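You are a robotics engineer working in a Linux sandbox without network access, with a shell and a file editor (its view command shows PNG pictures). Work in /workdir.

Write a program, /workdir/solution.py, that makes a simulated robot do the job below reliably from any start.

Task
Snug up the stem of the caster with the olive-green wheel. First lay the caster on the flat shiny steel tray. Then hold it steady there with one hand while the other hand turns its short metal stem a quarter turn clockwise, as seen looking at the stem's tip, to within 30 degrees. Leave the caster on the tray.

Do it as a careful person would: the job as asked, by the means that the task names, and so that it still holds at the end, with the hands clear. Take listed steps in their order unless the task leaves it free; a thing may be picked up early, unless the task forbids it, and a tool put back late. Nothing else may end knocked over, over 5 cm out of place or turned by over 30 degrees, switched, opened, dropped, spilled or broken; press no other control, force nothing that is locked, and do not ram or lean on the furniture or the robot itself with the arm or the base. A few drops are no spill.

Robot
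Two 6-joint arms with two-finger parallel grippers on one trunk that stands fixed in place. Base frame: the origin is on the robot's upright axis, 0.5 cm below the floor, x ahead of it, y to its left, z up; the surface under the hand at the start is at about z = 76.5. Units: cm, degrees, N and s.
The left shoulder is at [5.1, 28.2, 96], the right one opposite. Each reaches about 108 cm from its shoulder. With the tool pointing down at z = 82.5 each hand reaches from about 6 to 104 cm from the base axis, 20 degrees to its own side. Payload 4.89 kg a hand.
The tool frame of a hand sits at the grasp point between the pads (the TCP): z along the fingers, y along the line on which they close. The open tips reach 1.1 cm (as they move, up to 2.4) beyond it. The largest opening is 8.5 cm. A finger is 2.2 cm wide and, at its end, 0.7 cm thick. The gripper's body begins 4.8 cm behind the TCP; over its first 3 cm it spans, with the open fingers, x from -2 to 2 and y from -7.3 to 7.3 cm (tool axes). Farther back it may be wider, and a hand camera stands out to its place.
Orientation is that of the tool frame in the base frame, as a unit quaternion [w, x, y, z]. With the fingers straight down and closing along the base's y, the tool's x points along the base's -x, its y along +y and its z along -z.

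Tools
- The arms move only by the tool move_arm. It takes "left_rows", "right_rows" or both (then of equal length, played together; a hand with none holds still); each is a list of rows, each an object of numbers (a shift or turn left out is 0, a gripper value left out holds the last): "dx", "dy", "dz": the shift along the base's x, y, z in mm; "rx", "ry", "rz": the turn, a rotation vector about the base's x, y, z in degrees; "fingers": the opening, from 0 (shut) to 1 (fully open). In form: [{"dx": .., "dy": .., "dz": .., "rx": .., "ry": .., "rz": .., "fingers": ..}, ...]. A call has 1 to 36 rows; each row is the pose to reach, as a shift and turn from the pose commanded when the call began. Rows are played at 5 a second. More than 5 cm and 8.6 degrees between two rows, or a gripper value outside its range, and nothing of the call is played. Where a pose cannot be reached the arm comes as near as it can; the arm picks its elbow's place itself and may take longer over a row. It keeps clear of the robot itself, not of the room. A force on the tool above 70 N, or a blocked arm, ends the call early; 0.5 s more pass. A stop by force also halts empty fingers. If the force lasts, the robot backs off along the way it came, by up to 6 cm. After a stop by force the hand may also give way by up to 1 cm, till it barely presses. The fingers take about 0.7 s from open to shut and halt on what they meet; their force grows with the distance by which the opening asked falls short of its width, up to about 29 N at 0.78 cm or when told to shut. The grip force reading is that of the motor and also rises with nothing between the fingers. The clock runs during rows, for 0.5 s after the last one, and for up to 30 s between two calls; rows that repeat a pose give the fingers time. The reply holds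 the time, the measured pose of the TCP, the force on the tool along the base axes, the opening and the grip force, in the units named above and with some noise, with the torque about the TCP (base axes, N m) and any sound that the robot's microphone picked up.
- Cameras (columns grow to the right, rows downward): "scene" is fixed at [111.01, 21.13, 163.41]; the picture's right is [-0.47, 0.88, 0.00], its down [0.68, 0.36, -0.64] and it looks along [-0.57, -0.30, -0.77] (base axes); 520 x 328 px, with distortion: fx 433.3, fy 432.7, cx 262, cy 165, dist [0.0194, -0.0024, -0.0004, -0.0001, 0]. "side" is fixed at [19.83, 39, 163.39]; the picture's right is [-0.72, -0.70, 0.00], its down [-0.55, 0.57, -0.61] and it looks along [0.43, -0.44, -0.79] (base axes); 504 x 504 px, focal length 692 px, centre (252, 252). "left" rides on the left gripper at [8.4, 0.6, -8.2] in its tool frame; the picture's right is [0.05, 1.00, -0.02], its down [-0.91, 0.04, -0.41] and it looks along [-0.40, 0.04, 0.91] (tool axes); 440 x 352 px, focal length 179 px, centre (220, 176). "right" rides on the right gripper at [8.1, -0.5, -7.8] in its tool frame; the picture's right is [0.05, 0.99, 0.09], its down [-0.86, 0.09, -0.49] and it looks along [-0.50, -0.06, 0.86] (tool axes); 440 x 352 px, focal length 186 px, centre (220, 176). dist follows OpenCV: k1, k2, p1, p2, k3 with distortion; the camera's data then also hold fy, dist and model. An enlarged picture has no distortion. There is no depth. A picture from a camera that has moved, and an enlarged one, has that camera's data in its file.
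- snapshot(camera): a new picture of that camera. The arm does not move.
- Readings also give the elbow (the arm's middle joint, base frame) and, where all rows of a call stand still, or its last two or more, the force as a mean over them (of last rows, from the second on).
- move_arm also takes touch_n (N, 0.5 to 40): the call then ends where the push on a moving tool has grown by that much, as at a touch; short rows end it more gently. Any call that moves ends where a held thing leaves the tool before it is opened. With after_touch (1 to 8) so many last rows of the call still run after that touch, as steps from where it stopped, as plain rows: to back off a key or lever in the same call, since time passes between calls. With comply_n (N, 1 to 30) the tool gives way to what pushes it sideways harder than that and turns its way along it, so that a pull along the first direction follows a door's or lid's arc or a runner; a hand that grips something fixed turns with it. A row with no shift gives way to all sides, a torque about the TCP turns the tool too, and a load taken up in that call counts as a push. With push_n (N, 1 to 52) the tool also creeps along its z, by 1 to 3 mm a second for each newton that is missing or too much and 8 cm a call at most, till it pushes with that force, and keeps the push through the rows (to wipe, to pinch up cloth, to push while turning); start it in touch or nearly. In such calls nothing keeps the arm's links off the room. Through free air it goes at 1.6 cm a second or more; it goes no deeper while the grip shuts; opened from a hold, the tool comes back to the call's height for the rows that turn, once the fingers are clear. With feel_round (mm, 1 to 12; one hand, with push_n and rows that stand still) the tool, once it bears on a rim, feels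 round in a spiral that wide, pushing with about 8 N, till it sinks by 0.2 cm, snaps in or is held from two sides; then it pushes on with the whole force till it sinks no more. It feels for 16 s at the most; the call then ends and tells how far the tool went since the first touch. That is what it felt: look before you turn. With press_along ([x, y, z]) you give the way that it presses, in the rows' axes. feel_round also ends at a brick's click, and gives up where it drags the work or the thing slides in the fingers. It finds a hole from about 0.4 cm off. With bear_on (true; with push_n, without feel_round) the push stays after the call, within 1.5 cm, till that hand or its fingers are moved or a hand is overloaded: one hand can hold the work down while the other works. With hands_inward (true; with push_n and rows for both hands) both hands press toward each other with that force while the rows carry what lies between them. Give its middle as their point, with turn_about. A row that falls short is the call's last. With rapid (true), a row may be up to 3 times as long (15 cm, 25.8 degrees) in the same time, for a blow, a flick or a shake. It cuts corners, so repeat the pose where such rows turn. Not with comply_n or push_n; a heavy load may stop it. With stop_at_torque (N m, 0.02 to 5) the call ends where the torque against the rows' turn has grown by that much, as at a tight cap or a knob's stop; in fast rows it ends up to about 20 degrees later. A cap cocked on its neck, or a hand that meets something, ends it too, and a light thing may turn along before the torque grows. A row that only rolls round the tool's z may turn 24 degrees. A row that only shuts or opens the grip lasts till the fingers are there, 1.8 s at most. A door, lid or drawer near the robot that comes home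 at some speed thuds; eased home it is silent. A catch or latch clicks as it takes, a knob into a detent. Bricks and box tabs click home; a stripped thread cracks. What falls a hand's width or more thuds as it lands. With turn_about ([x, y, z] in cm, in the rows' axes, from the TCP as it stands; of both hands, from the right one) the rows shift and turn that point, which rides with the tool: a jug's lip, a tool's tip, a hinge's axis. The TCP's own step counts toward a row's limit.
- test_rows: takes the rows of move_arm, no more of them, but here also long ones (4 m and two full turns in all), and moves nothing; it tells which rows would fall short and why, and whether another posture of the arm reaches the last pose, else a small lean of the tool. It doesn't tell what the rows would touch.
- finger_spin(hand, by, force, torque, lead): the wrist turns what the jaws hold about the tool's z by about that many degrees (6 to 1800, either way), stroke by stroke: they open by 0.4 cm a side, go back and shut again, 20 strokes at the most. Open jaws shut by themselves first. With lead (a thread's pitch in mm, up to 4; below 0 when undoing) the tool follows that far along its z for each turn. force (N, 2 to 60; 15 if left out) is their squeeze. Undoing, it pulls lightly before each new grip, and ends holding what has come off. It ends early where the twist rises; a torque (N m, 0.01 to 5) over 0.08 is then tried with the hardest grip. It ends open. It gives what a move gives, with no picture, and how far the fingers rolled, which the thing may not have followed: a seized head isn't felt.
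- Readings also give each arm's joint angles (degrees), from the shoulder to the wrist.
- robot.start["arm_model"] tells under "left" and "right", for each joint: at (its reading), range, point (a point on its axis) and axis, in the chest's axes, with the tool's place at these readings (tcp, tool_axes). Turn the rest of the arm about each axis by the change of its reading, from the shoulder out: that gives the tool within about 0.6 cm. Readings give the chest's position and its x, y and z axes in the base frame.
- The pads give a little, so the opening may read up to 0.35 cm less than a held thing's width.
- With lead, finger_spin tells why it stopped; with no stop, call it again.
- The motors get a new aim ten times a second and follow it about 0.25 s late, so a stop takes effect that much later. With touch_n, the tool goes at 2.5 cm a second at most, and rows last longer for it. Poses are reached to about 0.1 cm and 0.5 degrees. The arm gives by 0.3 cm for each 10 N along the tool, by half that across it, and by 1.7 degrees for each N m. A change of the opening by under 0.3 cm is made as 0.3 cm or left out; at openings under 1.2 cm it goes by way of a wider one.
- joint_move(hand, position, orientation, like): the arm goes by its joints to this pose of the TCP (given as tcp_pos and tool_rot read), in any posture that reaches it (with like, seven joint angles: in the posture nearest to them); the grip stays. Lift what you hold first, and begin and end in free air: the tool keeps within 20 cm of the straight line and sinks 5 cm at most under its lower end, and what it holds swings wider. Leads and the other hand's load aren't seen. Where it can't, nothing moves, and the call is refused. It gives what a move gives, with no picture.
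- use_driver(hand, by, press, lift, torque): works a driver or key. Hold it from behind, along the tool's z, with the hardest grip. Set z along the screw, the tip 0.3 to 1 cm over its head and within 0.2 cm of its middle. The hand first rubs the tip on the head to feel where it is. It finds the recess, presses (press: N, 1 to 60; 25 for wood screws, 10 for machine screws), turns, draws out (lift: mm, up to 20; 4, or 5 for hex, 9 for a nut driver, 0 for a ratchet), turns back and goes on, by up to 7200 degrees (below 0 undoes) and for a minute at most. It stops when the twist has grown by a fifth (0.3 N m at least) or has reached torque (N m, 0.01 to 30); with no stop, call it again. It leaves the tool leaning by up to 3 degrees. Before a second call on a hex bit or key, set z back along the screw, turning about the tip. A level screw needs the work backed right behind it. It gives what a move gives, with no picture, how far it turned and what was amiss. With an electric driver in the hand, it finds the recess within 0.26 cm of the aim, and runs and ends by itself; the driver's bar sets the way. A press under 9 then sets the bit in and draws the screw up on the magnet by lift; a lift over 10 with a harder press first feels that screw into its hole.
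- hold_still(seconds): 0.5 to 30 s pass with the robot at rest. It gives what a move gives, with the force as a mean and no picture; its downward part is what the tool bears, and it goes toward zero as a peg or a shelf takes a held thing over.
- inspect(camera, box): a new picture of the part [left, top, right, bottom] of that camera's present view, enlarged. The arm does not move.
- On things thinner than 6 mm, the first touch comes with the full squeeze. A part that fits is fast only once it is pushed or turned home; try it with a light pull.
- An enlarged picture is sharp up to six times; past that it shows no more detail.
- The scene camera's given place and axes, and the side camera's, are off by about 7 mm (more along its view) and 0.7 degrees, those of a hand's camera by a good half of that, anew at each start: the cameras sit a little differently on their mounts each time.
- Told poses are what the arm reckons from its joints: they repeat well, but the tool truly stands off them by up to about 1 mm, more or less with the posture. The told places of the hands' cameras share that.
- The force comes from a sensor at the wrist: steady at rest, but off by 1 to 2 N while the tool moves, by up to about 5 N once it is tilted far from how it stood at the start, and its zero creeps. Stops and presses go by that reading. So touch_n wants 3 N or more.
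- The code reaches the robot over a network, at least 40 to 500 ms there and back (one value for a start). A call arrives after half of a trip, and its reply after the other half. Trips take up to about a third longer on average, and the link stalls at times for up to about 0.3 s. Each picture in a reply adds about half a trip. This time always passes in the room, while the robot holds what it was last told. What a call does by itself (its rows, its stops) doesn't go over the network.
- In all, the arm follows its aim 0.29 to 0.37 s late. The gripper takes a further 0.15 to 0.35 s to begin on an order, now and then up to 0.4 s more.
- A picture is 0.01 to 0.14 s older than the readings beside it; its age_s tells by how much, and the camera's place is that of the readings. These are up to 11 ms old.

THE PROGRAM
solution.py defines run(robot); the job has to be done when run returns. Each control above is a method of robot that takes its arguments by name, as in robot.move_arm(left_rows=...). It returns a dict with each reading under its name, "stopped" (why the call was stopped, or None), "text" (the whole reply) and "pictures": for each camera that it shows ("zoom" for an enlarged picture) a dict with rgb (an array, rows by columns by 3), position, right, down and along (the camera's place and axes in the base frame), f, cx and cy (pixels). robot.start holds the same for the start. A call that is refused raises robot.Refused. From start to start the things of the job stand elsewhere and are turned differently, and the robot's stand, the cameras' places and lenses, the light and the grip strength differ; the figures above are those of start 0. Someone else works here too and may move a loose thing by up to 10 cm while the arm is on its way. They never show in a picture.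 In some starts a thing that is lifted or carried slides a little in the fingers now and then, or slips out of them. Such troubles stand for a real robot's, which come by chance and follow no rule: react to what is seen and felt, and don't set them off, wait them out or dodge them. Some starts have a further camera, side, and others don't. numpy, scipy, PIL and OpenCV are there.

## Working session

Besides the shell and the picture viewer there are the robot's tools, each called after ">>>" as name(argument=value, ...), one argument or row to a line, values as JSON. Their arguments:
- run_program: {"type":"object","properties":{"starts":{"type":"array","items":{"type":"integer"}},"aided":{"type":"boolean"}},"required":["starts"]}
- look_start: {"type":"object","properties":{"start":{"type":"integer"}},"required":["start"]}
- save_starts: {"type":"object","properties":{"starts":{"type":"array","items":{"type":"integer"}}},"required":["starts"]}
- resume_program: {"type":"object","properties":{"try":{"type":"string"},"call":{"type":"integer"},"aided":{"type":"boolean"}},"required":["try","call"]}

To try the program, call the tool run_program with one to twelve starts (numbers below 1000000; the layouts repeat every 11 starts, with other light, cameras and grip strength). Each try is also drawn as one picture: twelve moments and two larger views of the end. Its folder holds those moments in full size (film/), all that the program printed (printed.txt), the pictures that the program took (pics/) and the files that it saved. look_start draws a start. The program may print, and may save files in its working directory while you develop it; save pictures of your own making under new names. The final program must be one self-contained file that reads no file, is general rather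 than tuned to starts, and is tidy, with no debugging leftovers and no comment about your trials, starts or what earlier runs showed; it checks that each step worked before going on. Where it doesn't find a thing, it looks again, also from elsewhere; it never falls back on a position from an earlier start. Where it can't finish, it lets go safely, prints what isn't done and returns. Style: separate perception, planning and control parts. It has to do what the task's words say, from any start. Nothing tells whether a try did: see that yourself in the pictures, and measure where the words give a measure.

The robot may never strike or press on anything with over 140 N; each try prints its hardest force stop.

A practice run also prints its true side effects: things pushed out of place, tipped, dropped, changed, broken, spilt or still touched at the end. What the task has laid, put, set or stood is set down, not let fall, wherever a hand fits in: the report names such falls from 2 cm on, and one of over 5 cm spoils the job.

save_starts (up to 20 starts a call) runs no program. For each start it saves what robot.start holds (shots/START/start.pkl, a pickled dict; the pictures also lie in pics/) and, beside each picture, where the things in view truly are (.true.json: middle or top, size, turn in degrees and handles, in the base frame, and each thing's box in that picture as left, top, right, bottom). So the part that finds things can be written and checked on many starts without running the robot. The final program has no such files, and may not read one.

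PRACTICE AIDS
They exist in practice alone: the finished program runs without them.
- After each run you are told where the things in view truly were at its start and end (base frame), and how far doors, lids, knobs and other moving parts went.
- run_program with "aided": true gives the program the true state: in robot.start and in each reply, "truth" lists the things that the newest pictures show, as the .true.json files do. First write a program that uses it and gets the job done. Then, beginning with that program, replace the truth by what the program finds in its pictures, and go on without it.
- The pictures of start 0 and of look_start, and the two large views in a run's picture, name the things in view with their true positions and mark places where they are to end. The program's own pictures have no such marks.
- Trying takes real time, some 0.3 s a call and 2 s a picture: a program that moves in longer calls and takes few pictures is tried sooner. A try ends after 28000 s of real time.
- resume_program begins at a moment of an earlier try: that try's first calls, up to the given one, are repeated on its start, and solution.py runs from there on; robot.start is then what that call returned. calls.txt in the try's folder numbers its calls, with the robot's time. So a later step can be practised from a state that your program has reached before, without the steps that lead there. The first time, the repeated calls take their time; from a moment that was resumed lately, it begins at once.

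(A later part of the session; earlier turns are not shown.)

>>> run_program(
  starts=[1,3,4,5,7,8,16,20],
  aided=true,
)

```text
start 1: the program ran to its end; ended at 348 s after 141 calls; force stops 0; side effects: none; picture: runs/011_start1/film.png
truly, at the start (base frame, cm): swivel caster middle [45.0, 9.2, 78.9], turned -8.0 degrees; steel tray inside top [65.7, 16.7, 76.1], turned -20.0 degrees; caster stem middle [45.2, 15.7, 78.9], turned to 0.0 degrees (shut 0.0, open 360.0); caster wheel middle [46.9, 5.3, 78.9], turned to -0.0 degrees (shut 0.0, open 360.0); agitator cap bag middle [49.8, -24.6, 76.4], turned -115.0 degrees; fifty cent push bar middle [69.5, -24.6, 77.8], slid to -0.0 (shut 0.0, open 5.8); fifty cent coin slide middle [73.3, -24.9, 79.1], turned -95.0 degrees; sale box middle [66.2, 54.7, 81.9], turned -85.0 degrees; steel tray middle [65.7, 16.7, 76.4], turned -20.0 degrees; microfibre cloth middle [34.1, 51.2, 76.2], its own corners [[22.6, 60.8, 76.2], [24.3, 40.4, 76.2], [44.8, 41.9, 76.2], [43.2, 62.3, 76.2]], 100% lying open; agitator cap bag middle [53.1, -36.3, 76.4], turned -87.0 degrees; seventy-five cent push bar middle [71.6, -36.7, 77.8], slid to -0.0 (shut 0.0, open 5.8); seventy-five cent coin slide middle [75.5, -36.4, 79.1], turned -86.0 degrees
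truly, at the end (base frame, cm): swivel caster middle [66.9, 15.8, 79.1], turned 138.0 degrees; steel tray inside top [65.7, 16.7, 76.1], turned -20.0 degrees; caster stem middle [63.1, 10.6, 79.1], turned to -91.6 degrees (shut 0.0, open 360.0); agitator cap bag middle [47.8, -44.5, 76.8], turned -82.0 degrees; agitator cap bag middle [53.1, -36.3, 76.4], turned -87.0 degrees; microfibre cloth middle [34.1, 51.2, 76.2], its own corners [[22.6, 60.8, 76.2], [24.3, 40.4, 76.2], [44.8, 41.9, 76.2], [43.2, 62.3, 76.2]], 100% lying open; agitator cap bag middle [49.8, -24.6, 76.4], turned -115.0 degrees; sale box middle [66.2, 54.7, 81.9], turned -85.0 degrees; clutch spring bag middle [67.5, -50.8, 76.9], turned -87.0 degrees; seventy-five cent push bar middle [71.6, -36.7, 77.8], slid to -0.0 (shut 0.0, open 5.8)
truly, parts that move: caster stem turns from 0 (shut) to 360 (open) degrees: 0 at the start, -91.6 to 0 on the way, -91.6 at the end; caster wheel turns from 0 (shut) to 360 (open) degrees: -0 at the start, -0 to 24.1 on the way, 23.8 at the end; fifty cent push bar slides from 0 (shut) to 58 (open) mm: -0 at the start, -0 to -0 on the way, -0 at the end; seventy-five cent push bar slides from 0 (shut) to 58 (open) mm: -0 at the start, -0 to -0 on the way, -0 at the end; pump pulley turns from 0 (shut) to 360 (open) degrees: 0 at the start, 0 to 0 on the way, 0 at the end
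Done: the caster lies on the tray, its stem turned 92 degrees clockwise.

start 3: the program ran to its end; ended at 358 s after 154 calls; force stops 0; side effects: none; picture: runs/011_start3/film.png
truly, at the start (base frame, cm): swivel caster middle [50.4, 2.3, 79.6], turned -19.0 degrees; steel tray inside top [77.1, -8.1, 76.8], turned 124.0 degrees; caster stem middle [51.9, 8.6, 79.6], turned to 0.0 degrees (shut 0.0, open 360.0); agitator cap bag middle [51.6, -33.4, 77.1], turned -82.0 degrees; agitator cap bag middle [56.0, -41.2, 77.1], turned -90.0 degrees; fifty cent push bar middle [72.9, -31.2, 78.5], slid to -0.0 (shut 0.0, open 5.8); fifty cent coin slide middle [76.5, -30.1, 79.7], turned -74.0 degrees; agitator cap bag middle [56.5, -47.7, 77.4], turned -90.0 degrees; seventy-five cent push bar middle [74.5, -42.6, 78.5], slid to -0.0 (shut 0.0, open 5.8); sale box middle [74.1, 47.7, 82.6], turned -88.0 degrees; seventy-five cent coin slide middle [78.4, -42.5, 79.7], turned -89.0 degrees; caster wheel middle [51.5, -1.9, 79.6], turned to -0.0 degrees (shut 0.0, open 360.0); clutch spring bag middle [69.7, -56.5, 77.6], turned -90.0 degrees; steel tray middle [77.1, -8.1, 77.1], turned 124.0 degrees; drive block bag middle [76.5, -55.9, 77.8], turned -90.0 degrees; microfibre cloth middle [41.6, 47.1, 76.9], its own corners [[30.7, 57.3, 76.8], [31.3, 36.8, 76.9], [51.9, 37.4, 76.9], [51.3, 57.8, 76.9]], 100% lying open
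truly, at the end (base frame, cm): swivel caster middle [77.2, -9.2, 79.8], turned 95.0 degrees; steel tray inside top [77.1, -8.1, 76.8], turned 124.0 degrees; caster stem middle [70.8, -10.6, 79.8], turned to -89.2 degrees (shut 0.0, open 360.0); microfibre cloth middle [41.6, 47.1, 76.9], its own corners [[30.7, 57.3, 76.8], [31.3, 36.8, 76.9], [51.9, 37.4, 76.9], [51.3, 57.8, 76.9]], 100% lying open; agitator cap bag middle [51.6, -33.4, 77.1], turned -82.0 degrees; agitator cap bag middle [56.0, -41.2, 77.1], turned -90.0 degrees; agitator cap bag middle [56.5, -47.7, 77.4], turned -90.0 degrees; sale box middle [74.1, 47.7, 82.6], turned -88.0 degrees
truly, parts that move: caster stem turns from 0 (shut) to 360 (open) degrees: 0 at the start, -89.2 to 0.4 on the way, -89.2 at the end; fifty cent push bar slides from 0 (shut) to 58 (open) mm: -0 at the start, -0 to -0 on the way, -0 at the end; seventy-five cent push bar slides from 0 (shut) to 58 (open) mm: -0 at the start, -0 to -0 on the way, -0 at the end; caster wheel turns from 0 (shut) to 360 (open) degrees: -0 at the start, -0 to 21.3 on the way, 21 at the end; pump pulley turns from 0 (shut) to 360 (open) degrees: 0 at the start, 0 to 0 on the way, 0 at the end
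Done: the caster lies on the tray, its stem turned 90 degrees clockwise.

start 4: the program ran to its end; ended at 356 s after 136 calls; force stops 0; side effects: none; picture: runs/011_start4/film.png
truly, at the start (base frame, cm): swivel caster middle [47.4, 2.2, 78.7], turned -13.0 degrees; steel tray inside top [87.3, -20.2, 75.8], turned 49.0 degrees; caster stem middle [48.1, 8.7, 78.7], turned to 0.0 degrees (shut 0.0, open 360.0); fifty cent coin slide middle [70.3, -35.7, 78.8], turned -101.0 degrees; fifty cent push bar middle [66.5, -34.9, 77.6], slid to -0.0 (shut 0.0, open 5.8); seventy-five cent coin slide middle [69.6, -47.6, 78.8], turned -96.0 degrees; seventy-five cent push bar middle [65.8, -47.3, 77.6], slid to -0.0 (shut 0.0, open 5.8); pump pulley middle [86.7, -53.4, 88.1], turned to 0.0 degrees (shut 0.0, open 360.0); drain pump middle [85.3, -54.7, 81.1], turned -97.0 degrees; steel tray middle [87.3, -20.2, 76.2], turned 49.0 degrees; agitator cap bag middle [47.6, -43.6, 76.1], turned -97.0 degrees; drive block bag middle [66.1, -60.8, 76.9], turned -97.0 degrees; agitator cap bag middle [47.3, -50.2, 76.5], turned -97.0 degrees; caster wheel middle [48.9, -1.8, 78.7], turned to -0.0 degrees (shut 0.0, open 360.0); clutch spring bag middle [59.3, -60.4, 76.6], turned -97.0 degrees; agitator cap bag middle [41.8, -32.1, 76.2], turned -59.0 degrees
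truly, at the end (base frame, cm): swivel caster middle [84.4, -18.8, 78.9], turned 26.0 degrees; steel tray inside top [87.3, -20.2, 75.8], turned 49.0 degrees; caster stem middle [80.9, -13.3, 78.9], turned to -90.3 degrees (shut 0.0, open 360.0); agitator cap bag middle [47.6, -43.6, 76.1], turned -97.0 degrees; microfibre cloth middle [44.3, 45.8, 75.9], its own corners [[34.7, 57.3, 75.9], [32.8, 36.9, 75.9], [53.3, 34.9, 75.9], [55.3, 55.2, 76.0]], 100% lying open; agitator cap bag middle [47.3, -50.2, 76.5], turned -97.0 degrees; agitator cap bag middle [41.8, -32.1, 76.2], turned -59.0 degrees; seventy-five cent push bar middle [65.8, -47.3, 77.6], slid to -0.0 (shut 0.0, open 5.8); fifty cent push bar middle [66.5, -34.9, 77.6], slid to -0.0 (shut 0.0, open 5.8); clutch spring bag middle [59.3, -60.4, 76.6], turned -97.0 degrees; seventy-five cent coin slide middle [69.6, -47.6, 78.8], turned -96.0 degrees; fifty cent coin slide middle [70.3, -35.7, 78.8], turned -101.0 degrees
truly, parts that move: caster stem turns from 0 (shut) to 360 (open) degrees: 0 at the start, -90.3 to 0.2 on the way, -90.3 at the end; fifty cent push bar slides from 0 (shut) to 58 (open) mm: -0 at the start, -0 to -0 on the way, -0 at the end; seventy-five cent push bar slides from 0 (shut) to 58 (open) mm: -0 at the start, -0 to -0 on the way, -0 at the end; pump pulley turns from 0 (shut) to 360 (open) degrees: 0 at the start, 0 to 0 on the way, 0 at the end; caster wheel turns from 0 (shut) to 360 (open) degrees: -0 at the start, -1.1 to 0.2 on the way, -1.1 at the end
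Done: the caster lies on the tray, its stem turned 92 degrees clockwise.

start 5: the program ran to its end; ended at 306 s after 135 calls; force stops 0; side effects: none; picture: runs/011_start5/film.png
truly, at the start (base frame, cm): swivel caster middle [47.0, 9.2, 79.7], turned -11.0 degrees; steel tray inside top [73.3, 1.9, 76.9], turned 52.0 degrees; caster stem middle [47.5, 15.7, 79.7], turned to 0.0 degrees (shut 0.0, open 360.0); caster wheel middle [48.7, 5.2, 79.7], turned to -0.0 degrees (shut 0.0, open 360.0); agitator cap bag middle [50.6, -24.5, 77.2], turned -91.0 degrees; fifty cent push bar middle [71.4, -23.8, 78.6], slid to -0.0 (shut 0.0, open 5.8); sale box middle [65.7, 53.9, 82.7], turned -97.0 degrees; fifty cent coin slide middle [75.1, -23.0, 79.8], turned -78.0 degrees; steel tray middle [73.3, 1.9, 77.2], turned 52.0 degrees; agitator cap bag middle [55.7, -35.7, 77.2], turned -85.0 degrees; seventy-five cent push bar middle [74.3, -35.6, 78.6], slid to -0.0 (shut 0.0, open 5.8); agitator cap bag middle [55.9, -42.6, 77.6], turned -76.0 degrees; seventy-five cent coin slide middle [78.1, -35.2, 79.8], turned -84.0 degrees; microfibre cloth middle [34.3, 51.3, 77.0], its own corners [[22.7, 60.5, 77.0], [24.9, 40.2, 77.0], [45.3, 42.3, 77.0], [43.2, 62.6, 77.0]], 100% lying open
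truly, at the end (base frame, cm): swivel caster middle [72.7, 1.9, 79.9], turned 23.0 degrees; steel tray inside top [73.3, 1.9, 76.9], turned 52.0 degrees; caster stem middle [69.4, 7.5, 79.9], turned to -89.9 degrees (shut 0.0, open 360.0); agitator cap bag middle [55.9, -42.6, 77.6], turned -76.0 degrees; agitator cap bag middle [55.7, -35.7, 77.2], turned -85.0 degrees; microfibre cloth middle [34.3, 51.3, 77.0], its own corners [[22.7, 60.5, 77.0], [24.9, 40.2, 77.0], [45.3, 42.3, 77.0], [43.2, 62.6, 77.0]], 100% lying open; sale box middle [65.7, 53.9, 82.7], turned -97.0 degrees; agitator cap bag middle [50.6, -24.5, 77.2], turned -91.0 degrees; clutch spring bag middle [70.5, -49.8, 77.7], turned -85.0 degrees
truly, parts that move: caster stem turns from 0 (shut) to 360 (open) degrees: 0 at the start, -89.9 to 0 on the way, -89.9 at the end; caster wheel turns from 0 (shut) to 360 (open) degrees: -0 at the start, -2.3 to 0.2 on the way, -2.3 at the end; fifty cent push bar slides from 0 (shut) to 58 (open) mm: -0 at the start, -0 to -0 on the way, -0 at the end; seventy-five cent push bar slides from 0 (shut) to 58 (open) mm: -0 at the start, -0 to -0 on the way, -0 at the end; pump pulley turns from 0 (shut) to 360 (open) degrees: 0 at the start, 0 to 0 on the way, 0 at the end
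Done: the caster lies on the tray, its stem turned 93 degrees clockwise.

start 7: the program ran to its end; ended at 418 s after 169 calls; force stops 0; side effects: none; picture: runs/011_start7/film.png
truly, at the start (base frame, cm): swivel caster middle [46.1, 1.7, 79.6], turned 15.0 degrees; steel tray inside top [80.9, -9.8, 76.8], turned 95.0 degrees; caster stem middle [43.7, 7.7, 79.6], turned to 0.0 degrees (shut 0.0, open 360.0); sale box middle [69.3, 45.6, 82.6], turned -87.0 degrees; caster wheel middle [49.4, -1.1, 79.6], turned to -0.0 degrees (shut 0.0, open 360.0); agitator cap bag middle [44.2, -32.7, 77.2], turned -104.0 degrees; fifty cent push bar middle [68.3, -34.0, 78.5], slid to -0.0 (shut 0.0, open 5.8); microfibre cloth middle [38.1, 46.2, 76.9], its own corners [[27.5, 56.7, 76.9], [27.5, 36.2, 76.9], [48.0, 36.0, 76.9], [48.2, 56.5, 77.0]], 100% lying open; fifty cent coin slide middle [72.1, -34.2, 79.8], turned -93.0 degrees; agitator cap bag middle [49.6, -42.6, 77.1], turned -92.0 degrees; seventy-five cent push bar middle [68.1, -44.6, 78.5], slid to -0.0 (shut 0.0, open 5.8); steel tray middle [80.9, -9.8, 77.2], turned 95.0 degrees; seventy-five cent coin slide middle [71.9, -44.6, 79.8], turned -90.0 degrees; agitator cap bag middle [49.9, -49.2, 77.5], turned -92.0 degrees
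truly, at the end (base frame, cm): swivel caster middle [82.2, -11.7, 79.8], turned 89.0 degrees; steel tray inside top [82.5, -10.4, 76.8], turned 95.0 degrees; caster stem middle [75.7, -12.3, 79.8], turned to -88.1 degrees (shut 0.0, open 360.0); agitator cap bag middle [49.6, -42.6, 77.1], turned -92.0 degrees; microfibre cloth middle [38.1, 46.2, 76.9], its own corners [[27.5, 56.7, 76.9], [27.5, 36.2, 76.9], [48.0, 36.0, 76.9], [48.2, 56.5, 77.0]], 100% lying open; agitator cap bag middle [44.2, -32.7, 77.2], turned -104.0 degrees; agitator cap bag middle [49.9, -49.2, 77.5], turned -92.0 degrees; sale box middle [69.3, 45.6, 82.6], turned -87.0 degrees; seventy-five cent push bar middle [68.1, -44.6, 78.5], slid to -0.0 (shut 0.0, open 5.8); clutch spring bag middle [62.7, -58.3, 77.6], turned -92.0 degrees; fifty cent push bar middle [68.3, -34.0, 78.5], slid to -0.0 (shut 0.0, open 5.8); seventy-five cent coin slide middle [71.9, -44.6, 79.8], turned -90.0 degrees; fifty cent coin slide middle [72.1, -34.2, 79.8], turned -93.0 degrees
truly, parts that move: caster stem turns from 0 (shut) to 360 (open) degrees: 0 at the start, -88.1 to 4.6 on the way, -88.1 at the end; caster wheel turns from 0 (shut) to 360 (open) degrees: -0 at the start, -105.1 to -0 on the way, -99.9 at the end; fifty cent push bar slides from 0 (shut) to 58 (open) mm: -0 at the start, -0 to -0 on the way, -0 at the end; seventy-five cent push bar slides from 0 (shut) to 58 (open) mm: -0 at the start, -0 to -0 on the way, -0 at the end; pump pulley turns from 0 (shut) to 360 (open) degrees: 0 at the start, 0 to 0 on the way, 0 at the end
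Done: the caster lies on the tray, its stem turned 89 degrees clockwise.

start 8: the program ran to its end; ended at 448 s after 173 calls; force stops 0; side effects: none; picture: runs/011_start8/film.png
truly, at the start (base frame, cm): swivel caster middle [50.1, 7.0, 78.6], turned 16.0 degrees; steel tray inside top [88.1, -0.2, 75.7], turned 6.0 degrees; caster stem middle [47.6, 13.0, 78.6], turned to 0.0 degrees (shut 0.0, open 360.0); agitator cap bag middle [55.5, -26.6, 76.1], turned -86.0 degrees; agitator cap bag middle [58.5, -37.2, 76.0], turned -85.0 degrees; fifty cent push bar middle [80.3, -22.5, 77.5], slid to -0.0 (shut 0.0, open 5.8); seventy-five cent push bar middle [77.1, -36.9, 77.5], slid to -0.0 (shut 0.0, open 5.8); agitator cap bag middle [59.6, -43.7, 76.4], turned -85.0 degrees; sale box middle [68.4, 54.2, 81.5], turned -83.0 degrees; fifty cent coin slide middle [84.1, -22.8, 78.7], turned -94.0 degrees; microfibre cloth middle [36.4, 49.5, 75.8], its own corners [[24.6, 58.7, 75.8], [27.0, 38.4, 75.8], [47.5, 40.7, 75.8], [45.1, 61.0, 75.9]], 100% lying open; seventy-five cent coin slide middle [80.9, -36.5, 78.7], turned -84.0 degrees; caster wheel middle [53.4, 4.3, 78.5], turned to -0.0 degrees (shut 0.0, open 360.0); clutch spring bag middle [73.5, -51.2, 76.5], turned -85.0 degrees; drive block bag middle [80.2, -50.1, 76.8], turned -85.0 degrees; pump pulley middle [98.8, -38.5, 88.0], turned to 0.0 degrees (shut 0.0, open 360.0)
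truly, at the end (base frame, cm): swivel caster middle [89.0, -3.3, 78.8], turned 154.0 degrees; steel tray inside top [88.1, -0.2, 75.7], turned 6.0 degrees; caster stem middle [86.8, -9.4, 78.8], turned to -89.9 degrees (shut 0.0, open 360.0); microfibre cloth middle [36.4, 49.5, 75.8], its own corners [[24.6, 58.7, 75.8], [27.0, 38.4, 75.8], [47.5, 40.7, 75.8], [45.1, 61.0, 75.9]], 100% lying open; agitator cap bag middle [58.5, -37.2, 76.0], turned -85.0 degrees; agitator cap bag middle [59.6, -43.7, 76.4], turned -85.0 degrees; agitator cap bag middle [55.5, -26.6, 76.1], turned -86.0 degrees; sale box middle [68.4, 54.2, 81.5], turned -83.0 degrees
truly, parts that move: caster stem turns from 0 (shut) to 360 (open) degrees: 0 at the start, -89.9 to 0 on the way, -89.9 at the end; fifty cent push bar slides from 0 (shut) to 58 (open) mm: -0 at the start, -0 to -0 on the way, -0 at the end; seventy-five cent push bar slides from 0 (shut) to 58 (open) mm: -0 at the start, -0 to -0 on the way, -0 at the end; caster wheel turns from 0 (shut) to 360 (open) degrees: -0 at the start, -0 to 24.3 on the way, 23.8 at the end; pump pulley turns from 0 (shut) to 360 (open) degrees: 0 at the start, 0 to 0 on the way, 0 at the end
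Done: the caster lies on the tray, its stem turned 92 degrees clockwise.

start 16: the program ran to its end; ended at 353 s after 143 calls; force stops 0; side effects: none; picture: runs/011_start16/film.png
truly, at the start (base frame, cm): swivel caster middle [47.0, 9.2, 79.4], turned -11.0 degrees; steel tray inside top [73.3, 1.9, 76.6], turned 52.0 degrees; caster stem middle [47.5, 15.7, 79.4], turned to 0.0 degrees (shut 0.0, open 360.0); sale box middle [65.7, 53.9, 82.4], turned -97.0 degrees; agitator cap bag middle [50.6, -24.5, 76.9], turned -91.0 degrees; fifty cent push bar middle [71.4, -23.8, 78.3], slid to -0.0 (shut 0.0, open 5.8); caster wheel middle [48.7, 5.2, 79.4], turned to -0.0 degrees (shut 0.0, open 360.0); fifty cent coin slide middle [75.1, -23.0, 79.6], turned -78.0 degrees; agitator cap bag middle [55.7, -35.7, 76.9], turned -85.0 degrees; steel tray middle [73.3, 1.9, 76.9], turned 52.0 degrees; seventy-five cent push bar middle [74.3, -35.6, 78.3], slid to -0.0 (shut 0.0, open 5.8); agitator cap bag middle [55.9, -42.6, 77.3], turned -76.0 degrees; seventy-five cent coin slide middle [78.1, -35.2, 79.6], turned -84.0 degrees
truly, at the end (base frame, cm): swivel caster middle [74.4, -0.3, 79.6], turned 28.0 degrees; steel tray inside top [73.3, 1.9, 76.6], turned 52.0 degrees; caster stem middle [70.7, 5.1, 79.6], turned to -90.1 degrees (shut 0.0, open 360.0); agitator cap bag middle [55.9, -42.6, 77.3], turned -76.0 degrees; agitator cap bag middle [55.7, -35.7, 76.9], turned -85.0 degrees; microfibre cloth middle [34.3, 51.3, 76.7], its own corners [[22.7, 60.5, 76.7], [24.9, 40.2, 76.7], [45.3, 42.3, 76.7], [43.2, 62.6, 76.8]], 100% lying open; sale box middle [65.7, 53.9, 82.4], turned -97.0 degrees; agitator cap bag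 middle [50.6, -24.5, 76.9], turned -91.0 degrees; clutch spring bag middle [70.5, -49.8, 77.4], turned -85.0 degrees
truly, parts that move: caster stem turns from 0 (shut) to 360 (open) degrees: 0 at the start, -90.1 to 0 on the way, -90.1 at the end; fifty cent push bar slides from 0 (shut) to 58 (open) mm: -0 at the start, -0 to -0 on the way, -0 at the end; caster wheel turns from 0 (shut) to 360 (open) degrees: -0 at the start, -7.6 to 0.1 on the way, -7.4 at the end; seventy-five cent push bar slides from 0 (shut) to 58 (open) mm: -0 at the start, -0 to -0 on the way, -0 at the end; pump pulley turns from 0 (shut) to 360 (open) degrees: 0 at the start, 0 to 0 on the way, 0 at the end
Done: the caster lies on the tray, its stem turned 90 degrees clockwise.

start 20: the program ran to its end; ended at 318 s after 143 calls; force stops 0; side effects: none; picture: runs/011_start20/film.png
truly, at the start (base frame, cm): swivel caster middle [46.8, -1.1, 78.5], turned -3.0 degrees; steel tray inside top [44.4, -18.8, 75.7], turned -69.0 degrees; caster stem middle [46.4, 5.4, 78.6], turned to 0.0 degrees (shut 0.0, open 360.0); fifty cent push bar middle [75.4, -36.1, 77.5], slid to -0.0 (shut 0.0, open 5.8); fifty cent coin slide middle [79.2, -36.0, 78.7], turned -89.0 degrees; seventy-five cent push bar middle [71.6, -47.8, 77.5], slid to -0.0 (shut 0.0, open 5.8); agitator cap bag middle [52.2, -36.7, 76.1], turned -96.0 degrees; seventy-five cent coin slide middle [75.4, -47.8, 78.7], turned -89.0 degrees; caster wheel middle [49.0, -4.8, 78.5], turned to -0.0 degrees (shut 0.0, open 360.0); agitator cap bag middle [53.1, -46.3, 76.0], turned -90.0 degrees; agitator cap bag middle [53.5, -52.8, 76.4], turned -90.0 degrees; steel tray middle [44.4, -18.8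, 76.1], turned -69.0 degrees; pump pulley middle [93.0, -51.5, 88.0], turned to -0.0 degrees (shut 0.0, open 360.0); sale box middle [71.4, 37.4, 81.5], turned -90.0 degrees; clutch spring bag middle [66.6, -61.7, 76.5], turned -90.0 degrees; drive block bag middle [73.4, -61.2, 76.8], turned -90.0 degrees
truly, at the end (base frame, cm): swivel caster middle [43.8, -16.7, 78.7], turned -75.0 degrees; steel tray inside top [44.4, -18.8, 75.7], turned -69.0 degrees; caster stem middle [49.8, -14.3, 78.8], turned to -89.5 degrees (shut 0.0, open 360.0); microfibre cloth middle [39.4, 42.2, 75.8], its own corners [[28.6, 52.4, 75.8], [29.0, 32.0, 75.8], [49.6, 32.3, 75.8], [49.2, 52.7, 75.9]], 100% lying open; agitator cap bag middle [52.2, -36.7, 76.1], turned -96.0 degrees; agitator cap bag middle [53.1, -46.3, 76.0], turned -90.0 degrees; agitator cap bag middle [53.5, -52.8, 76.4], turned -90.0 degrees; caster wheel middle [41.0, -20.0, 78.7], turned to -0.2 degrees (shut 0.0, open 360.0); sale box middle [71.4, 37.4, 81.5], turned -90.0 degrees; steel tray middle [44.4, -18.8, 76.1], turned -69.0 degrees; seventy-five cent push bar middle [71.6, -47.8, 77.5], slid to -0.0 (shut 0.0, open 5.8)
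truly, parts that move: caster stem turns from 0 (shut) to 360 (open) degrees: 0 at the start, -89.5 to 0 on the way, -89.5 at the end; fifty cent push bar slides from 0 (shut) to 58 (open) mm: -0 at the start, -0 to -0 on the way, -0 at the end; seventy-five cent push bar slides from 0 (shut) to 58 (open) mm: -0 at the start, -0 to -0 on the way, -0 at the end; caster wheel turns from 0 (shut) to 360 (open) degrees: -0 at the start, -0.3 to 2 on the way, -0.2 at the end; pump pulley turns from 0 (shut) to 360 (open) degrees: -0 at the start, -0 to -0 on the way, -0 at the end
Done: the caster lies on the tray, its stem turned 92 degrees clockwise.
```

```bash
cd /workdir && cat > dev/report.py <<'E'
import pickle,sys,re,numpy as np
for run in sys.argv[1:]:
    T=open(run+'/trace.txt').read().splitlines()
    L=pickle.load(open(run+'/log.pkl','rb'))
    print('==',run,len(L))
    sup={}
    for l in T:
        m=re.search(r'measure (\w+) ([\d.]+) \(([\d.]+)',l)
        if m and 'LOW' not in l: sup.setdefault(m[1][:4]+m[2],[]).append(float(m[3]))
    print('  min support',{k:min(v) for k,v in sup.items()},'loads',[float(l.split()[-1]) for l in T if '_load' in l][:4])
    surveyed=False
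    for l in T:
        if 'survey' in l: surveyed=True; continue
        if not surveyed and 'spot' in l: continue
        if re.search(r'LOW|GO|route|_search|_seat|stance_on_tray -> \(|(take|carry|hold|turn_stem|sight_stem \w+) -> False|(spot_\w+|mount_error|measure_bolt) -> None|Not done',l): print('  ',l[:150])
        elif 'FOLLOW' in l:
            e=L[int(l.split()[0])]
            if not (e['tag']=='hold' and e['args'].get('touch_n')==3): print('  ',l,e['tag'],e['args'],(e['reading']['stopped'] or '')[:90])
    st=[e for e in L if e['tag']=='_stroke' and 'caster stem' in e['truth']]
    if st:
        P=np.array([e['truth']['caster stem']['centre'] for e in st]); print('   stem moved during strokes',np.ptp(P,axis=0).round(2),'bolts',[l.split()[-1] for l in T if 'measure_bolt' in l])
    F=[(np.linalg.norm(e['reading'][h+'_wrist_force']).round(1),i,e['tag']) for i,e in enumerate(L) for h in('left','right')]
    print('   max force',max(F))
E
python3 dev/report.py runs/011_*
```

```text
== runs/011_start1 142
  min support {'cast0.62': 0.81, 'tray0.4': 0.65, 'cast0.58': 0.72, 'cast0.45': 0.66} loads [9.1, 8.2, 8.5, 7.8]
   50 t127 _seat -> (left <67.0 20.2 79.00 h-127 t0>) [11s]
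   98 t238 _stance_on_tray -> (left 10 right 30 (-30 32) 3.76 0.06) 
   105 t256 FOLLOW left -> False 
   stem moved during strokes [0.1 0.  0. ] bolts ['-1.00', '0.00', '-1.00', '1.00', '44.00', '-88.00']
   max force (np.float64(9.5), 59, 'take')
== runs/011_start16 144
  min support {'cast0.62': 0.71, 'tray0.4': 0.56, 'cast0.58': 0.72, 'cast0.45': 0.62} loads [8.7, 8.9, 8.4, 8.9]
   50 t123 _seat -> (left <78.4 -2.0 79.48 h118 t0>) [17s]
   90 t225 _stance_on_tray -> (right 10 left 30 (-40 4) 3.66 0.15) 
   97 t247 FOLLOW right -> False 
   stem moved during strokes [0.1 0.1 0. ] bolts ['1.00', '-1.00', '-2.00', '1.00', '15.00', '81.00', '89.00']
   max force (np.float64(9.0), 71, '')
== runs/011_start20 144
  min support {'cast0.62': 0.78, 'tray0.4': 0.49, 'cast0.58': 0.73, 'cast0.45': 0.64} loads [9.0, 8.9, 8.8, 8.8]
   50 t120 _seat -> (right <41.0 -20.1 78.61 h14 t0>) [9s]
   54 t136 take -> False 
   59 t143 _seat -> (right <41.0 -20.1 78.61 h14 t0>) [10s]
   100 t221 _stance_on_tray -> (right 10 left 30 (-10 36) 3.78 0.10) 
   107 t236 FOLLOW right -> False 
   stem moved during strokes [0.1 0.  0. ] bolts ['0.00', '-2.00', '0.00', '-1.00', '0.00', '46.00', '-90.00']
   max force (np.float64(9.0), 73, 'carry')
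== runs/011_start3 155
  min support {'cast0.62': 0.74, 'tray0.4': 0.7, 'cast0.58': 0.73, 'cast0.45': 0.65} loads [9.1, 8.9, 8.7, 9.2]
   50 t116 _seat -> (left <80.2 -6.1 79.58 h-170 t0>) [21s]
   99 t228 _stance_on_tray -> (right 10 left 40 (-40 4) 2.30 0.24) 
   107 t253 FOLLOW right -> False 
   stem moved during strokes [0.  0.1 0. ] bolts ['0.00', '-1.00', '2.00', '-1.00', '16.00', '80.00', '89.00']
   max force (np.float64(9.1), 70, 'carry')
== runs/011_start4 137
  min support {'cast0.62': 0.76, 'tray0.4': 0.46, 'cast0.58': 0.77, 'cast0.45': 0.68} loads [10.0, 9.1, 9.3, 9.3]
   50 t133 _seat -> (right <88.2 -21.0 78.74 h114 t0>) [8s]
   93 t236 _stance_on_tray -> (right 10 left 30 (-30 32) 3.76 0.07) 
   100 t257 FOLLOW right -> False 
   stem moved during strokes [0. 0. 0.] bolts ['0.00', '-2.00', '-1.00', '1.00', '43.00', '-90.00']
   max force (np.float64(9.4), 61, 'take')
== runs/011_start5 136
  min support {'cast0.62': 0.81, 'tray0.4': 0.56, 'cast0.58': 0.73, 'cast0.45': 0.7} loads [9.0, 8.4, 8.9, 8.7]
   50 t114 _seat -> (left <76.3 -0.4 79.73 h112 t0>) [12s]
   92 t204 _stance_on_tray -> (right 20 left 20 (-22 24) 3.50 0.10) 
   99 t224 FOLLOW right -> False 
   stem moved during strokes [0.1 0.1 0. ] bolts ['-1.00', '-1.00', '-1.00', '1.00', '37.00', '-88.00']
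   max force (np.float64(8.9), 61, 'take')
== runs/011_start7 170
  min support {'cast0.62': 0.8, 'tray0.4': 0.59, 'cast0.58': 0.76, 'cast0.45': 0.7} loads [5.9, 5.2, 7.2, 3.6]
   50 t121 _seat -> (right <84.5 -9.5 79.73 h179 t0>) [21s]
   65 t176 FOLLOW right -> False 
   65 t176 carry -> False 
   81 t203 _seat -> (right <86.1 -10.1 79.75 h179 t0>) [16s]
   124 t303 _stance_on_tray -> (right 0 left 40 (-30 32) 1.89 0.27) 
   132 t324 FOLLOW right -> False 
   stem moved during strokes [0.1 0.1 0. ] bolts ['1.00', '-2.00', '-4.00', '-2.00', '-2.00', '44.00', '87.00']
   max force (np.float64(8.7), 98, 'carry')
== runs/011_start8 174
  min support {'cast0.62': 0.75, 'tray0.4': 0.5, 'cast0.58': 0.73, 'cast0.45': 0.62} loads [8.5, 8.6, -4.4, 8.8]
   50 t132 _seat -> (right <88.0 1.0 78.68 h-114 t0>) [11s]
   54 t152 take -> False 
   59 t160 _seat -> (right <88.0 1.0 78.68 h-114 t0>) [10s]
   73 t204 FOLLOW right -> False 
   73 t204 carry -> False 
   85 t224 _seat -> (right <88.0 1.0 78.67 h-114 t0>) [10s]
   130 t327 _stance_on_tray -> (left 30 right 10 (-34 14) 1.22 0.51) 
   137 t351 FOLLOW left -> False 
   stem moved during strokes [0.1 0.1 0. ] bolts ['-1.00', '-1.00', '2.00', '7.00', '9.00', '9.00', '26.00', '-89.00']
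   max force (np.float64(8.8), 67, 'take')
```

```bash
cd /workdir && sed -n '/^53 /,/^82 /p' runs/011_start7/trace.txt; python3 - <<'E'
import pickle,numpy as np
L=pickle.load(open('runs/011_start7/log.pkl','rb'))
h='right'
for i in range(54,76):
    e=L[i];r=e['reading'];T=e['truth']
    print(i,e['name'],r['t'],r[h+'_tcp_pos'],'F',r[h+'_wrist_force'],'T',r[h+'_torque'],r[h+'_finger_gap'],r[h+'_finger_force'],(r['stopped'] or '')[:50], [T[k]['centre'] for k in ('caster wheel','caster stem') if k in e['fresh']],T['steel tray inside']['top'],T['caster wheel']['now'],T['caster stem']['now'])
E
```

```text
53 t149 spot_caster -> (0.49 <49.3 -1.2 79.60 h105 t0>) 
54   measure caster_shape 0.62 (0.80 <49.3 -1.2 79.59 h105 t0>) 
56   measure caster_shape 0.58 (0.79 <49.3 -1.2 79.60 h105 t0>) 
58 t160 fingers right -> 5.64 
60 t164 _load -> 5.90 
61   measure caster_shape 0.58 (0.77 <49.3 -1.1 79.66 h105 t7>) 
61 t164 take -> True 
63 t172 _load -> 5.20 
64   measure caster_shape 0.58 (0.80 <58.2 -2.7 79.78 h125 t19>) 
65 t176 FOLLOW right -> False 
65 t176 carry -> False 
66 t177 _load -> 7.20 
68 t182 _load -> 3.60 
70 t185 _load -> 2.50 
73 t190 let_go -> None 
75 t192 spot_caster -> (0.64 <62.2 -3.9 79.63 h131 t0>) 
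76   measure caster_shape 0.62 (0.80 <62.2 -3.9 79.66 h131 t0>) 
78 t196 spot_caster -> (0.67 <62.1 -3.9 79.64 h131 t1>) 
79   measure caster_shape 0.62 (0.82 <62.1 -3.9 79.66 h131 t1>) 
79 t196 measure_bolt -> -4.00 
81   measure tray_shape 0.4 (0.82 <82.5 -10.4 76.55 h5 t0>) 
81 t203 examine_tray -> None 
81 t203 lies_on -> False 
81 t203 _stance_on_tray -> None 
81 t203 _seat -> (right <86.1 -10.1 79.75 h179 t0>) [16s]
84 t227 spot_caster -> (0.46 <62.1 -3.9 79.61 h131 t0>) 
85   measure caster_shape 0.62 (0.83 <62.1 -3.9 79.60 h131 t0>) 
87   measure caster_shape 0.58 (0.76 <62.2 -3.9 79.59 h131 t0>) 
89 t238 fingers right -> 5.64 
91 t242 _load -> 8.80 
92   measure caster_shape 0.58 (0.77 <62.1 -4.0 82.69 h131 t1>) 
92 t242 take -> True 
94 t249 _load -> 8.90 
95   measure caster_shape 0.58 (0.76 <70.2 -6.0 82.55 h146 t0>) 
97 t256 _load -> 9.00 
98   measure caster_shape 0.58 (0.78 <78.6 -8.2 82.57 h163 t0>) 
100 t263 _load -> 8.70 
101   measure caster_shape 0.58 (0.78 <86.1 -10.1 82.50 h179 t0>) 
101 t263 carry -> True 
102   measure tray_shape 0.4 (0.59 <82.6 -9.7 76.45 h5 t0>) 
104 t268 _load -> 8.10 
105   measure caster_shape 0.58 (0.78 <86.1 -10.2 81.22 h179 t0>) 
107 t272 _load -> 8.00 
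108   measure caster_shape 0.58 (0.79 <86.1 -10.1 80.12 h179 t0>) 
108 t272 set_down -> None 
109 t274 _load -> 8.30 
111 t277 _load -> 8.10 
113 t280 _load -> 5.90 
115 t283 _load -> -0.10 
118 t289 let_go -> None 
120 t292 spot_caster -> (0.66 <86.0 -10.1 79.80 h179 t1>) 
121   measure caster_shape 0.62 (0.82 <86.0 -10.1 79.81 h179 t0>) 
121 t292 measure_bolt -> -2.00 
124   measure tray_shape 0.4 (0.78 <82.5 -10.4 76.56 h5 t0>) 
124 t303 examine_tray -> None 
124 t303 lies_on -> True 
124 t303 _stance_on_tray -> (right 0 left 40 (-30 32) 1.89 0.27) 
128 t314 spot_caster -> (0.69 <86.1 -10.1 79.85 h179 t1>) 
129   measure caster_shape 0.62 (0.81 <86.0 -10.1 79.82 h179 t0>) 
130 t318 fingers right -> 5.44 
132 t324 FOLLOW right -> False 
133 t326 fingers right -> 3.48 
133 t326 hold -> True 
136   measure caster_shape 0.45 (0.71 <86.2 -10.0 79.82 h179 t1>) 
136 t334 measure_bolt -> -2.00 
136 t334 sight_stem left -> True 
138 t339 fingers left -> 5.52 
140 t345 fingers left -> 4.36 
142 t352 fingers left -> 5.28 
143 t354 _stroke -> None 
146   measure caster_shape 0.45 (0.70 <86.2 -10.0 79.84 h179 t1>) 
146 t359 measure_bolt -> 44.00 
146 t359 sight_stem left -> True 
148 t364 fingers left -> 3.40 
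150 t370 fingers left -> 2.00 
152 t377 fingers left -> 2.96 
153 t379 _stroke -> None 
156   measure caster_shape 0.45 (0.73 <86.3 -10.0 79.82 h179 t0>) 
156 t383 measure_bolt -> 87.00 
156 t383 sight_stem left -> True 
156 t383 turn_stem -> True 
159 t394 fingers right -> 5.44 
161 t398 release -> None 
163 t400 spot_caster -> (0.66 <85.7 -9.4 79.76 h179 t1>) 
164   measure caster_shape 0.62 (0.84 <85.7 -9.4 79.76 h179 t0>) 
167   measure tray_shape 0.4 (0.76 <82.5 -10.5 76.53 h5 t0>) 
167 t411 examine_tray -> None 
167 t411 lies_on -> True 
Done: the caster lies on the tray, its stem turned 89 degrees clockwise.
54 inspect 149.4 [44.17, 4.78, 85.47] F [0.3, -0.2, 0.6] T [0.05, 0.02, 0.0] 8.52 0.0  [[49.4, -1.1, 79.6], [43.7, 7.7, 79.6]] [80.9, -9.8, 76.8] -0.0 0.0
55 move_arm 155.3 [44.09, 4.87, 79.55] F [-0.3, -0.1, 0.4] T [0.03, -0.06, 0.02] 8.52 0.1  [[49.4, -1.1, 79.6], [43.7, 7.7, 79.6]] [80.9, -9.8, 76.8] -0.0 0.0
56 snapshot 155.3 [44.09, 4.87, 79.55] F [-0.3, -0.1, 0.4] T [0.03, -0.06, 0.02] 8.52 0.1  [[49.4, -1.1, 79.6], [43.7, 7.7, 79.6]] [80.9, -9.8, 76.8] -0.0 0.0
57 hold_still 157.2 [44.09, 4.87, 79.55] F [-0.3, -0.3, 0.5] T [0.05, -0.07, 0.02] 8.52 0.1  [[49.4, -1.1, 79.6], [43.7, 7.7, 79.6]] [80.9, -9.8, 76.8] -0.0 0.0
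58 move_arm 160.1 [44.11, 4.87, 79.59] F [0.1, -0.4, 3.0] T [0.05, 0.07, 0.04] 5.64 28.7  [[49.3, -1.1, 79.6], [43.7, 7.7, 79.7]] [80.9, -9.8, 76.8] -0.0 -0.0
59 move_arm 163.1 [44.12, 4.9, 82.75] F [-0.8, -1.2, -5.5] T [0.05, 0.07, -0.07] 5.52 28.5  [[49.4, -1.0, 79.7], [43.7, 7.7, 80.9]] [80.9, -9.8, 76.8] 0.0 0.6
60 hold_still 164.3 [44.12, 4.9, 82.75] F [-0.8, -1.2, -5.4] T [0.07, 0.08, -0.07] 5.52 28.2  [[49.4, -1.0, 79.7], [43.7, 7.7, 80.9]] [80.9, -9.8, 76.8] 0.0 0.6
61 snapshot 164.3 [44.12, 4.9, 82.75] F [-0.8, -1.2, -5.4] T [0.07, 0.08, -0.07] 5.52 28.2  [[49.4, -1.0, 79.7], [43.7, 7.7, 80.9]] [80.9, -9.8, 76.8] 0.0 0.6
62 move_arm 170.7 [51.57, 0.82, 84.73] F [-1.8, 1.2, -4.4] T [-0.01, -0.01, 0.06] 5.52 28.0  [[58.4, -2.7, 79.8], [50.3, 3.2, 83.1]] [80.9, -9.8, 76.8] -80.8 1.6
63 hold_still 171.9 [51.57, 0.82, 84.73] F [-1.7, 1.3, -4.7] T [-0.03, -0.02, 0.06] 5.52 28.3  [[58.3, -2.7, 79.8], [50.3, 3.2, 83.1]] [80.9, -9.8, 76.8] -80.7 1.6
64 snapshot 171.9 [51.57, 0.82, 84.73] F [-1.7, 1.3, -4.7] T [-0.03, -0.02, 0.06] 5.52 28.3  [[58.3, -2.7, 79.8], [50.3, 3.2, 83.1]] [80.9, -9.8, 76.8] -80.7 1.6
65 move_arm 175.9 [54.54, -0.61, 85.07] F [-0.3, -0.9, -6.5] T [0.03, 0.0, 0.07] 5.52 27.8 stopped in row 8 (right hand): the force on the to [[62.1, -3.4, 79.9], [53.2, 1.2, 83.2]] [82.5, -10.4, 76.8] -102.8 4.6
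66 hold_still 177.2 [54.59, -0.54, 85.02] F [-0.3, -1.7, -6.7] T [0.1, 0.08, 0.05] 5.52 28.1  [[62.2, -3.3, 79.8], [53.3, 1.3, 83.1]] [82.5, -10.4, 76.8] -104.5 4.6
67 move_arm 180.4 [54.56, -0.54, 83.66] F [-1.8, 0.0, -3.0] T [0.12, -0.17, 0.18] 5.48 27.3  [[62.3, -3.9, 79.7], [53.3, 1.3, 81.3]] [82.5, -10.4, 76.8] -105.1 3.2
68 hold_still 181.5 [54.57, -0.54, 83.66] F [-1.5, 0.0, -3.1] T [0.12, -0.16, 0.17] 5.48 27.2  [[62.3, -3.9, 79.7], [53.3, 1.3, 81.3]] [82.5, -10.4, 76.8] -105.1 3.2
69 move_arm 183.3 [54.55, -0.52, 83.48] F [-2.2, 0.8, -2.0] T [0.17, -0.12, 0.19] 5.48 27.5  [[62.3, -3.9, 79.7], [53.3, 1.3, 81.1]] [82.5, -10.4, 76.8] -105.1 3.2
70 hold_still 184.6 [54.55, -0.52, 83.48] F [-2.0, 0.9, -2.0] T [0.16, -0.12, 0.18] 5.48 27.3  [[62.3, -3.9, 79.7], [53.3, 1.3, 81.1]] [82.5, -10.4, 76.8] -105.1 3.2
71 move_arm 186.6 [54.54, -0.52, 83.4] F [-1.4, -0.5, 0.9] T [0.14, -0.15, 0.11] 7.36 0.0  [[62.2, -3.8, 79.6], [53.3, 1.7, 79.6]] [82.5, -10.4, 76.8] -104.5 2.0
72 move_arm 188.4 [54.54, -0.51, 86.47] F [-0.7, 0.0, -0.3] T [0.0, -0.09, 0.05] 7.36 0.0  [[62.2, -3.8, 79.6], [53.3, 1.7, 79.6]] [82.5, -10.4, 76.8] -104.5 2.0
73 move_arm 190.2 [54.54, -0.51, 86.46] F [-0.9, 0.1, 0.0] T [0.01, -0.12, 0.06] 8.52 0.0  [[62.2, -3.8, 79.6], [53.3, 1.7, 79.6]] [82.5, -10.4, 76.8] -104.5 2.0
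74 move_arm 192.4 [53.76, 3.59, 96.71] F [-1.0, -0.5, -0.2] T [0.08, -0.14, 0.07] 8.52 0.0  [[62.2, -3.8, 79.6], [53.3, 1.7, 79.6]] [82.5, -10.4, 76.8] -104.5 2.0
75 snapshot 192.4 [53.76, 3.59, 96.71] F [-1.0, -0.5, -0.2] T [0.08, -0.14, 0.07] 8.52 0.0  [[62.2, -3.8, 79.6], [53.3, 1.7, 79.6]] [82.5, -10.4, 76.8] -104.5 2.0
```

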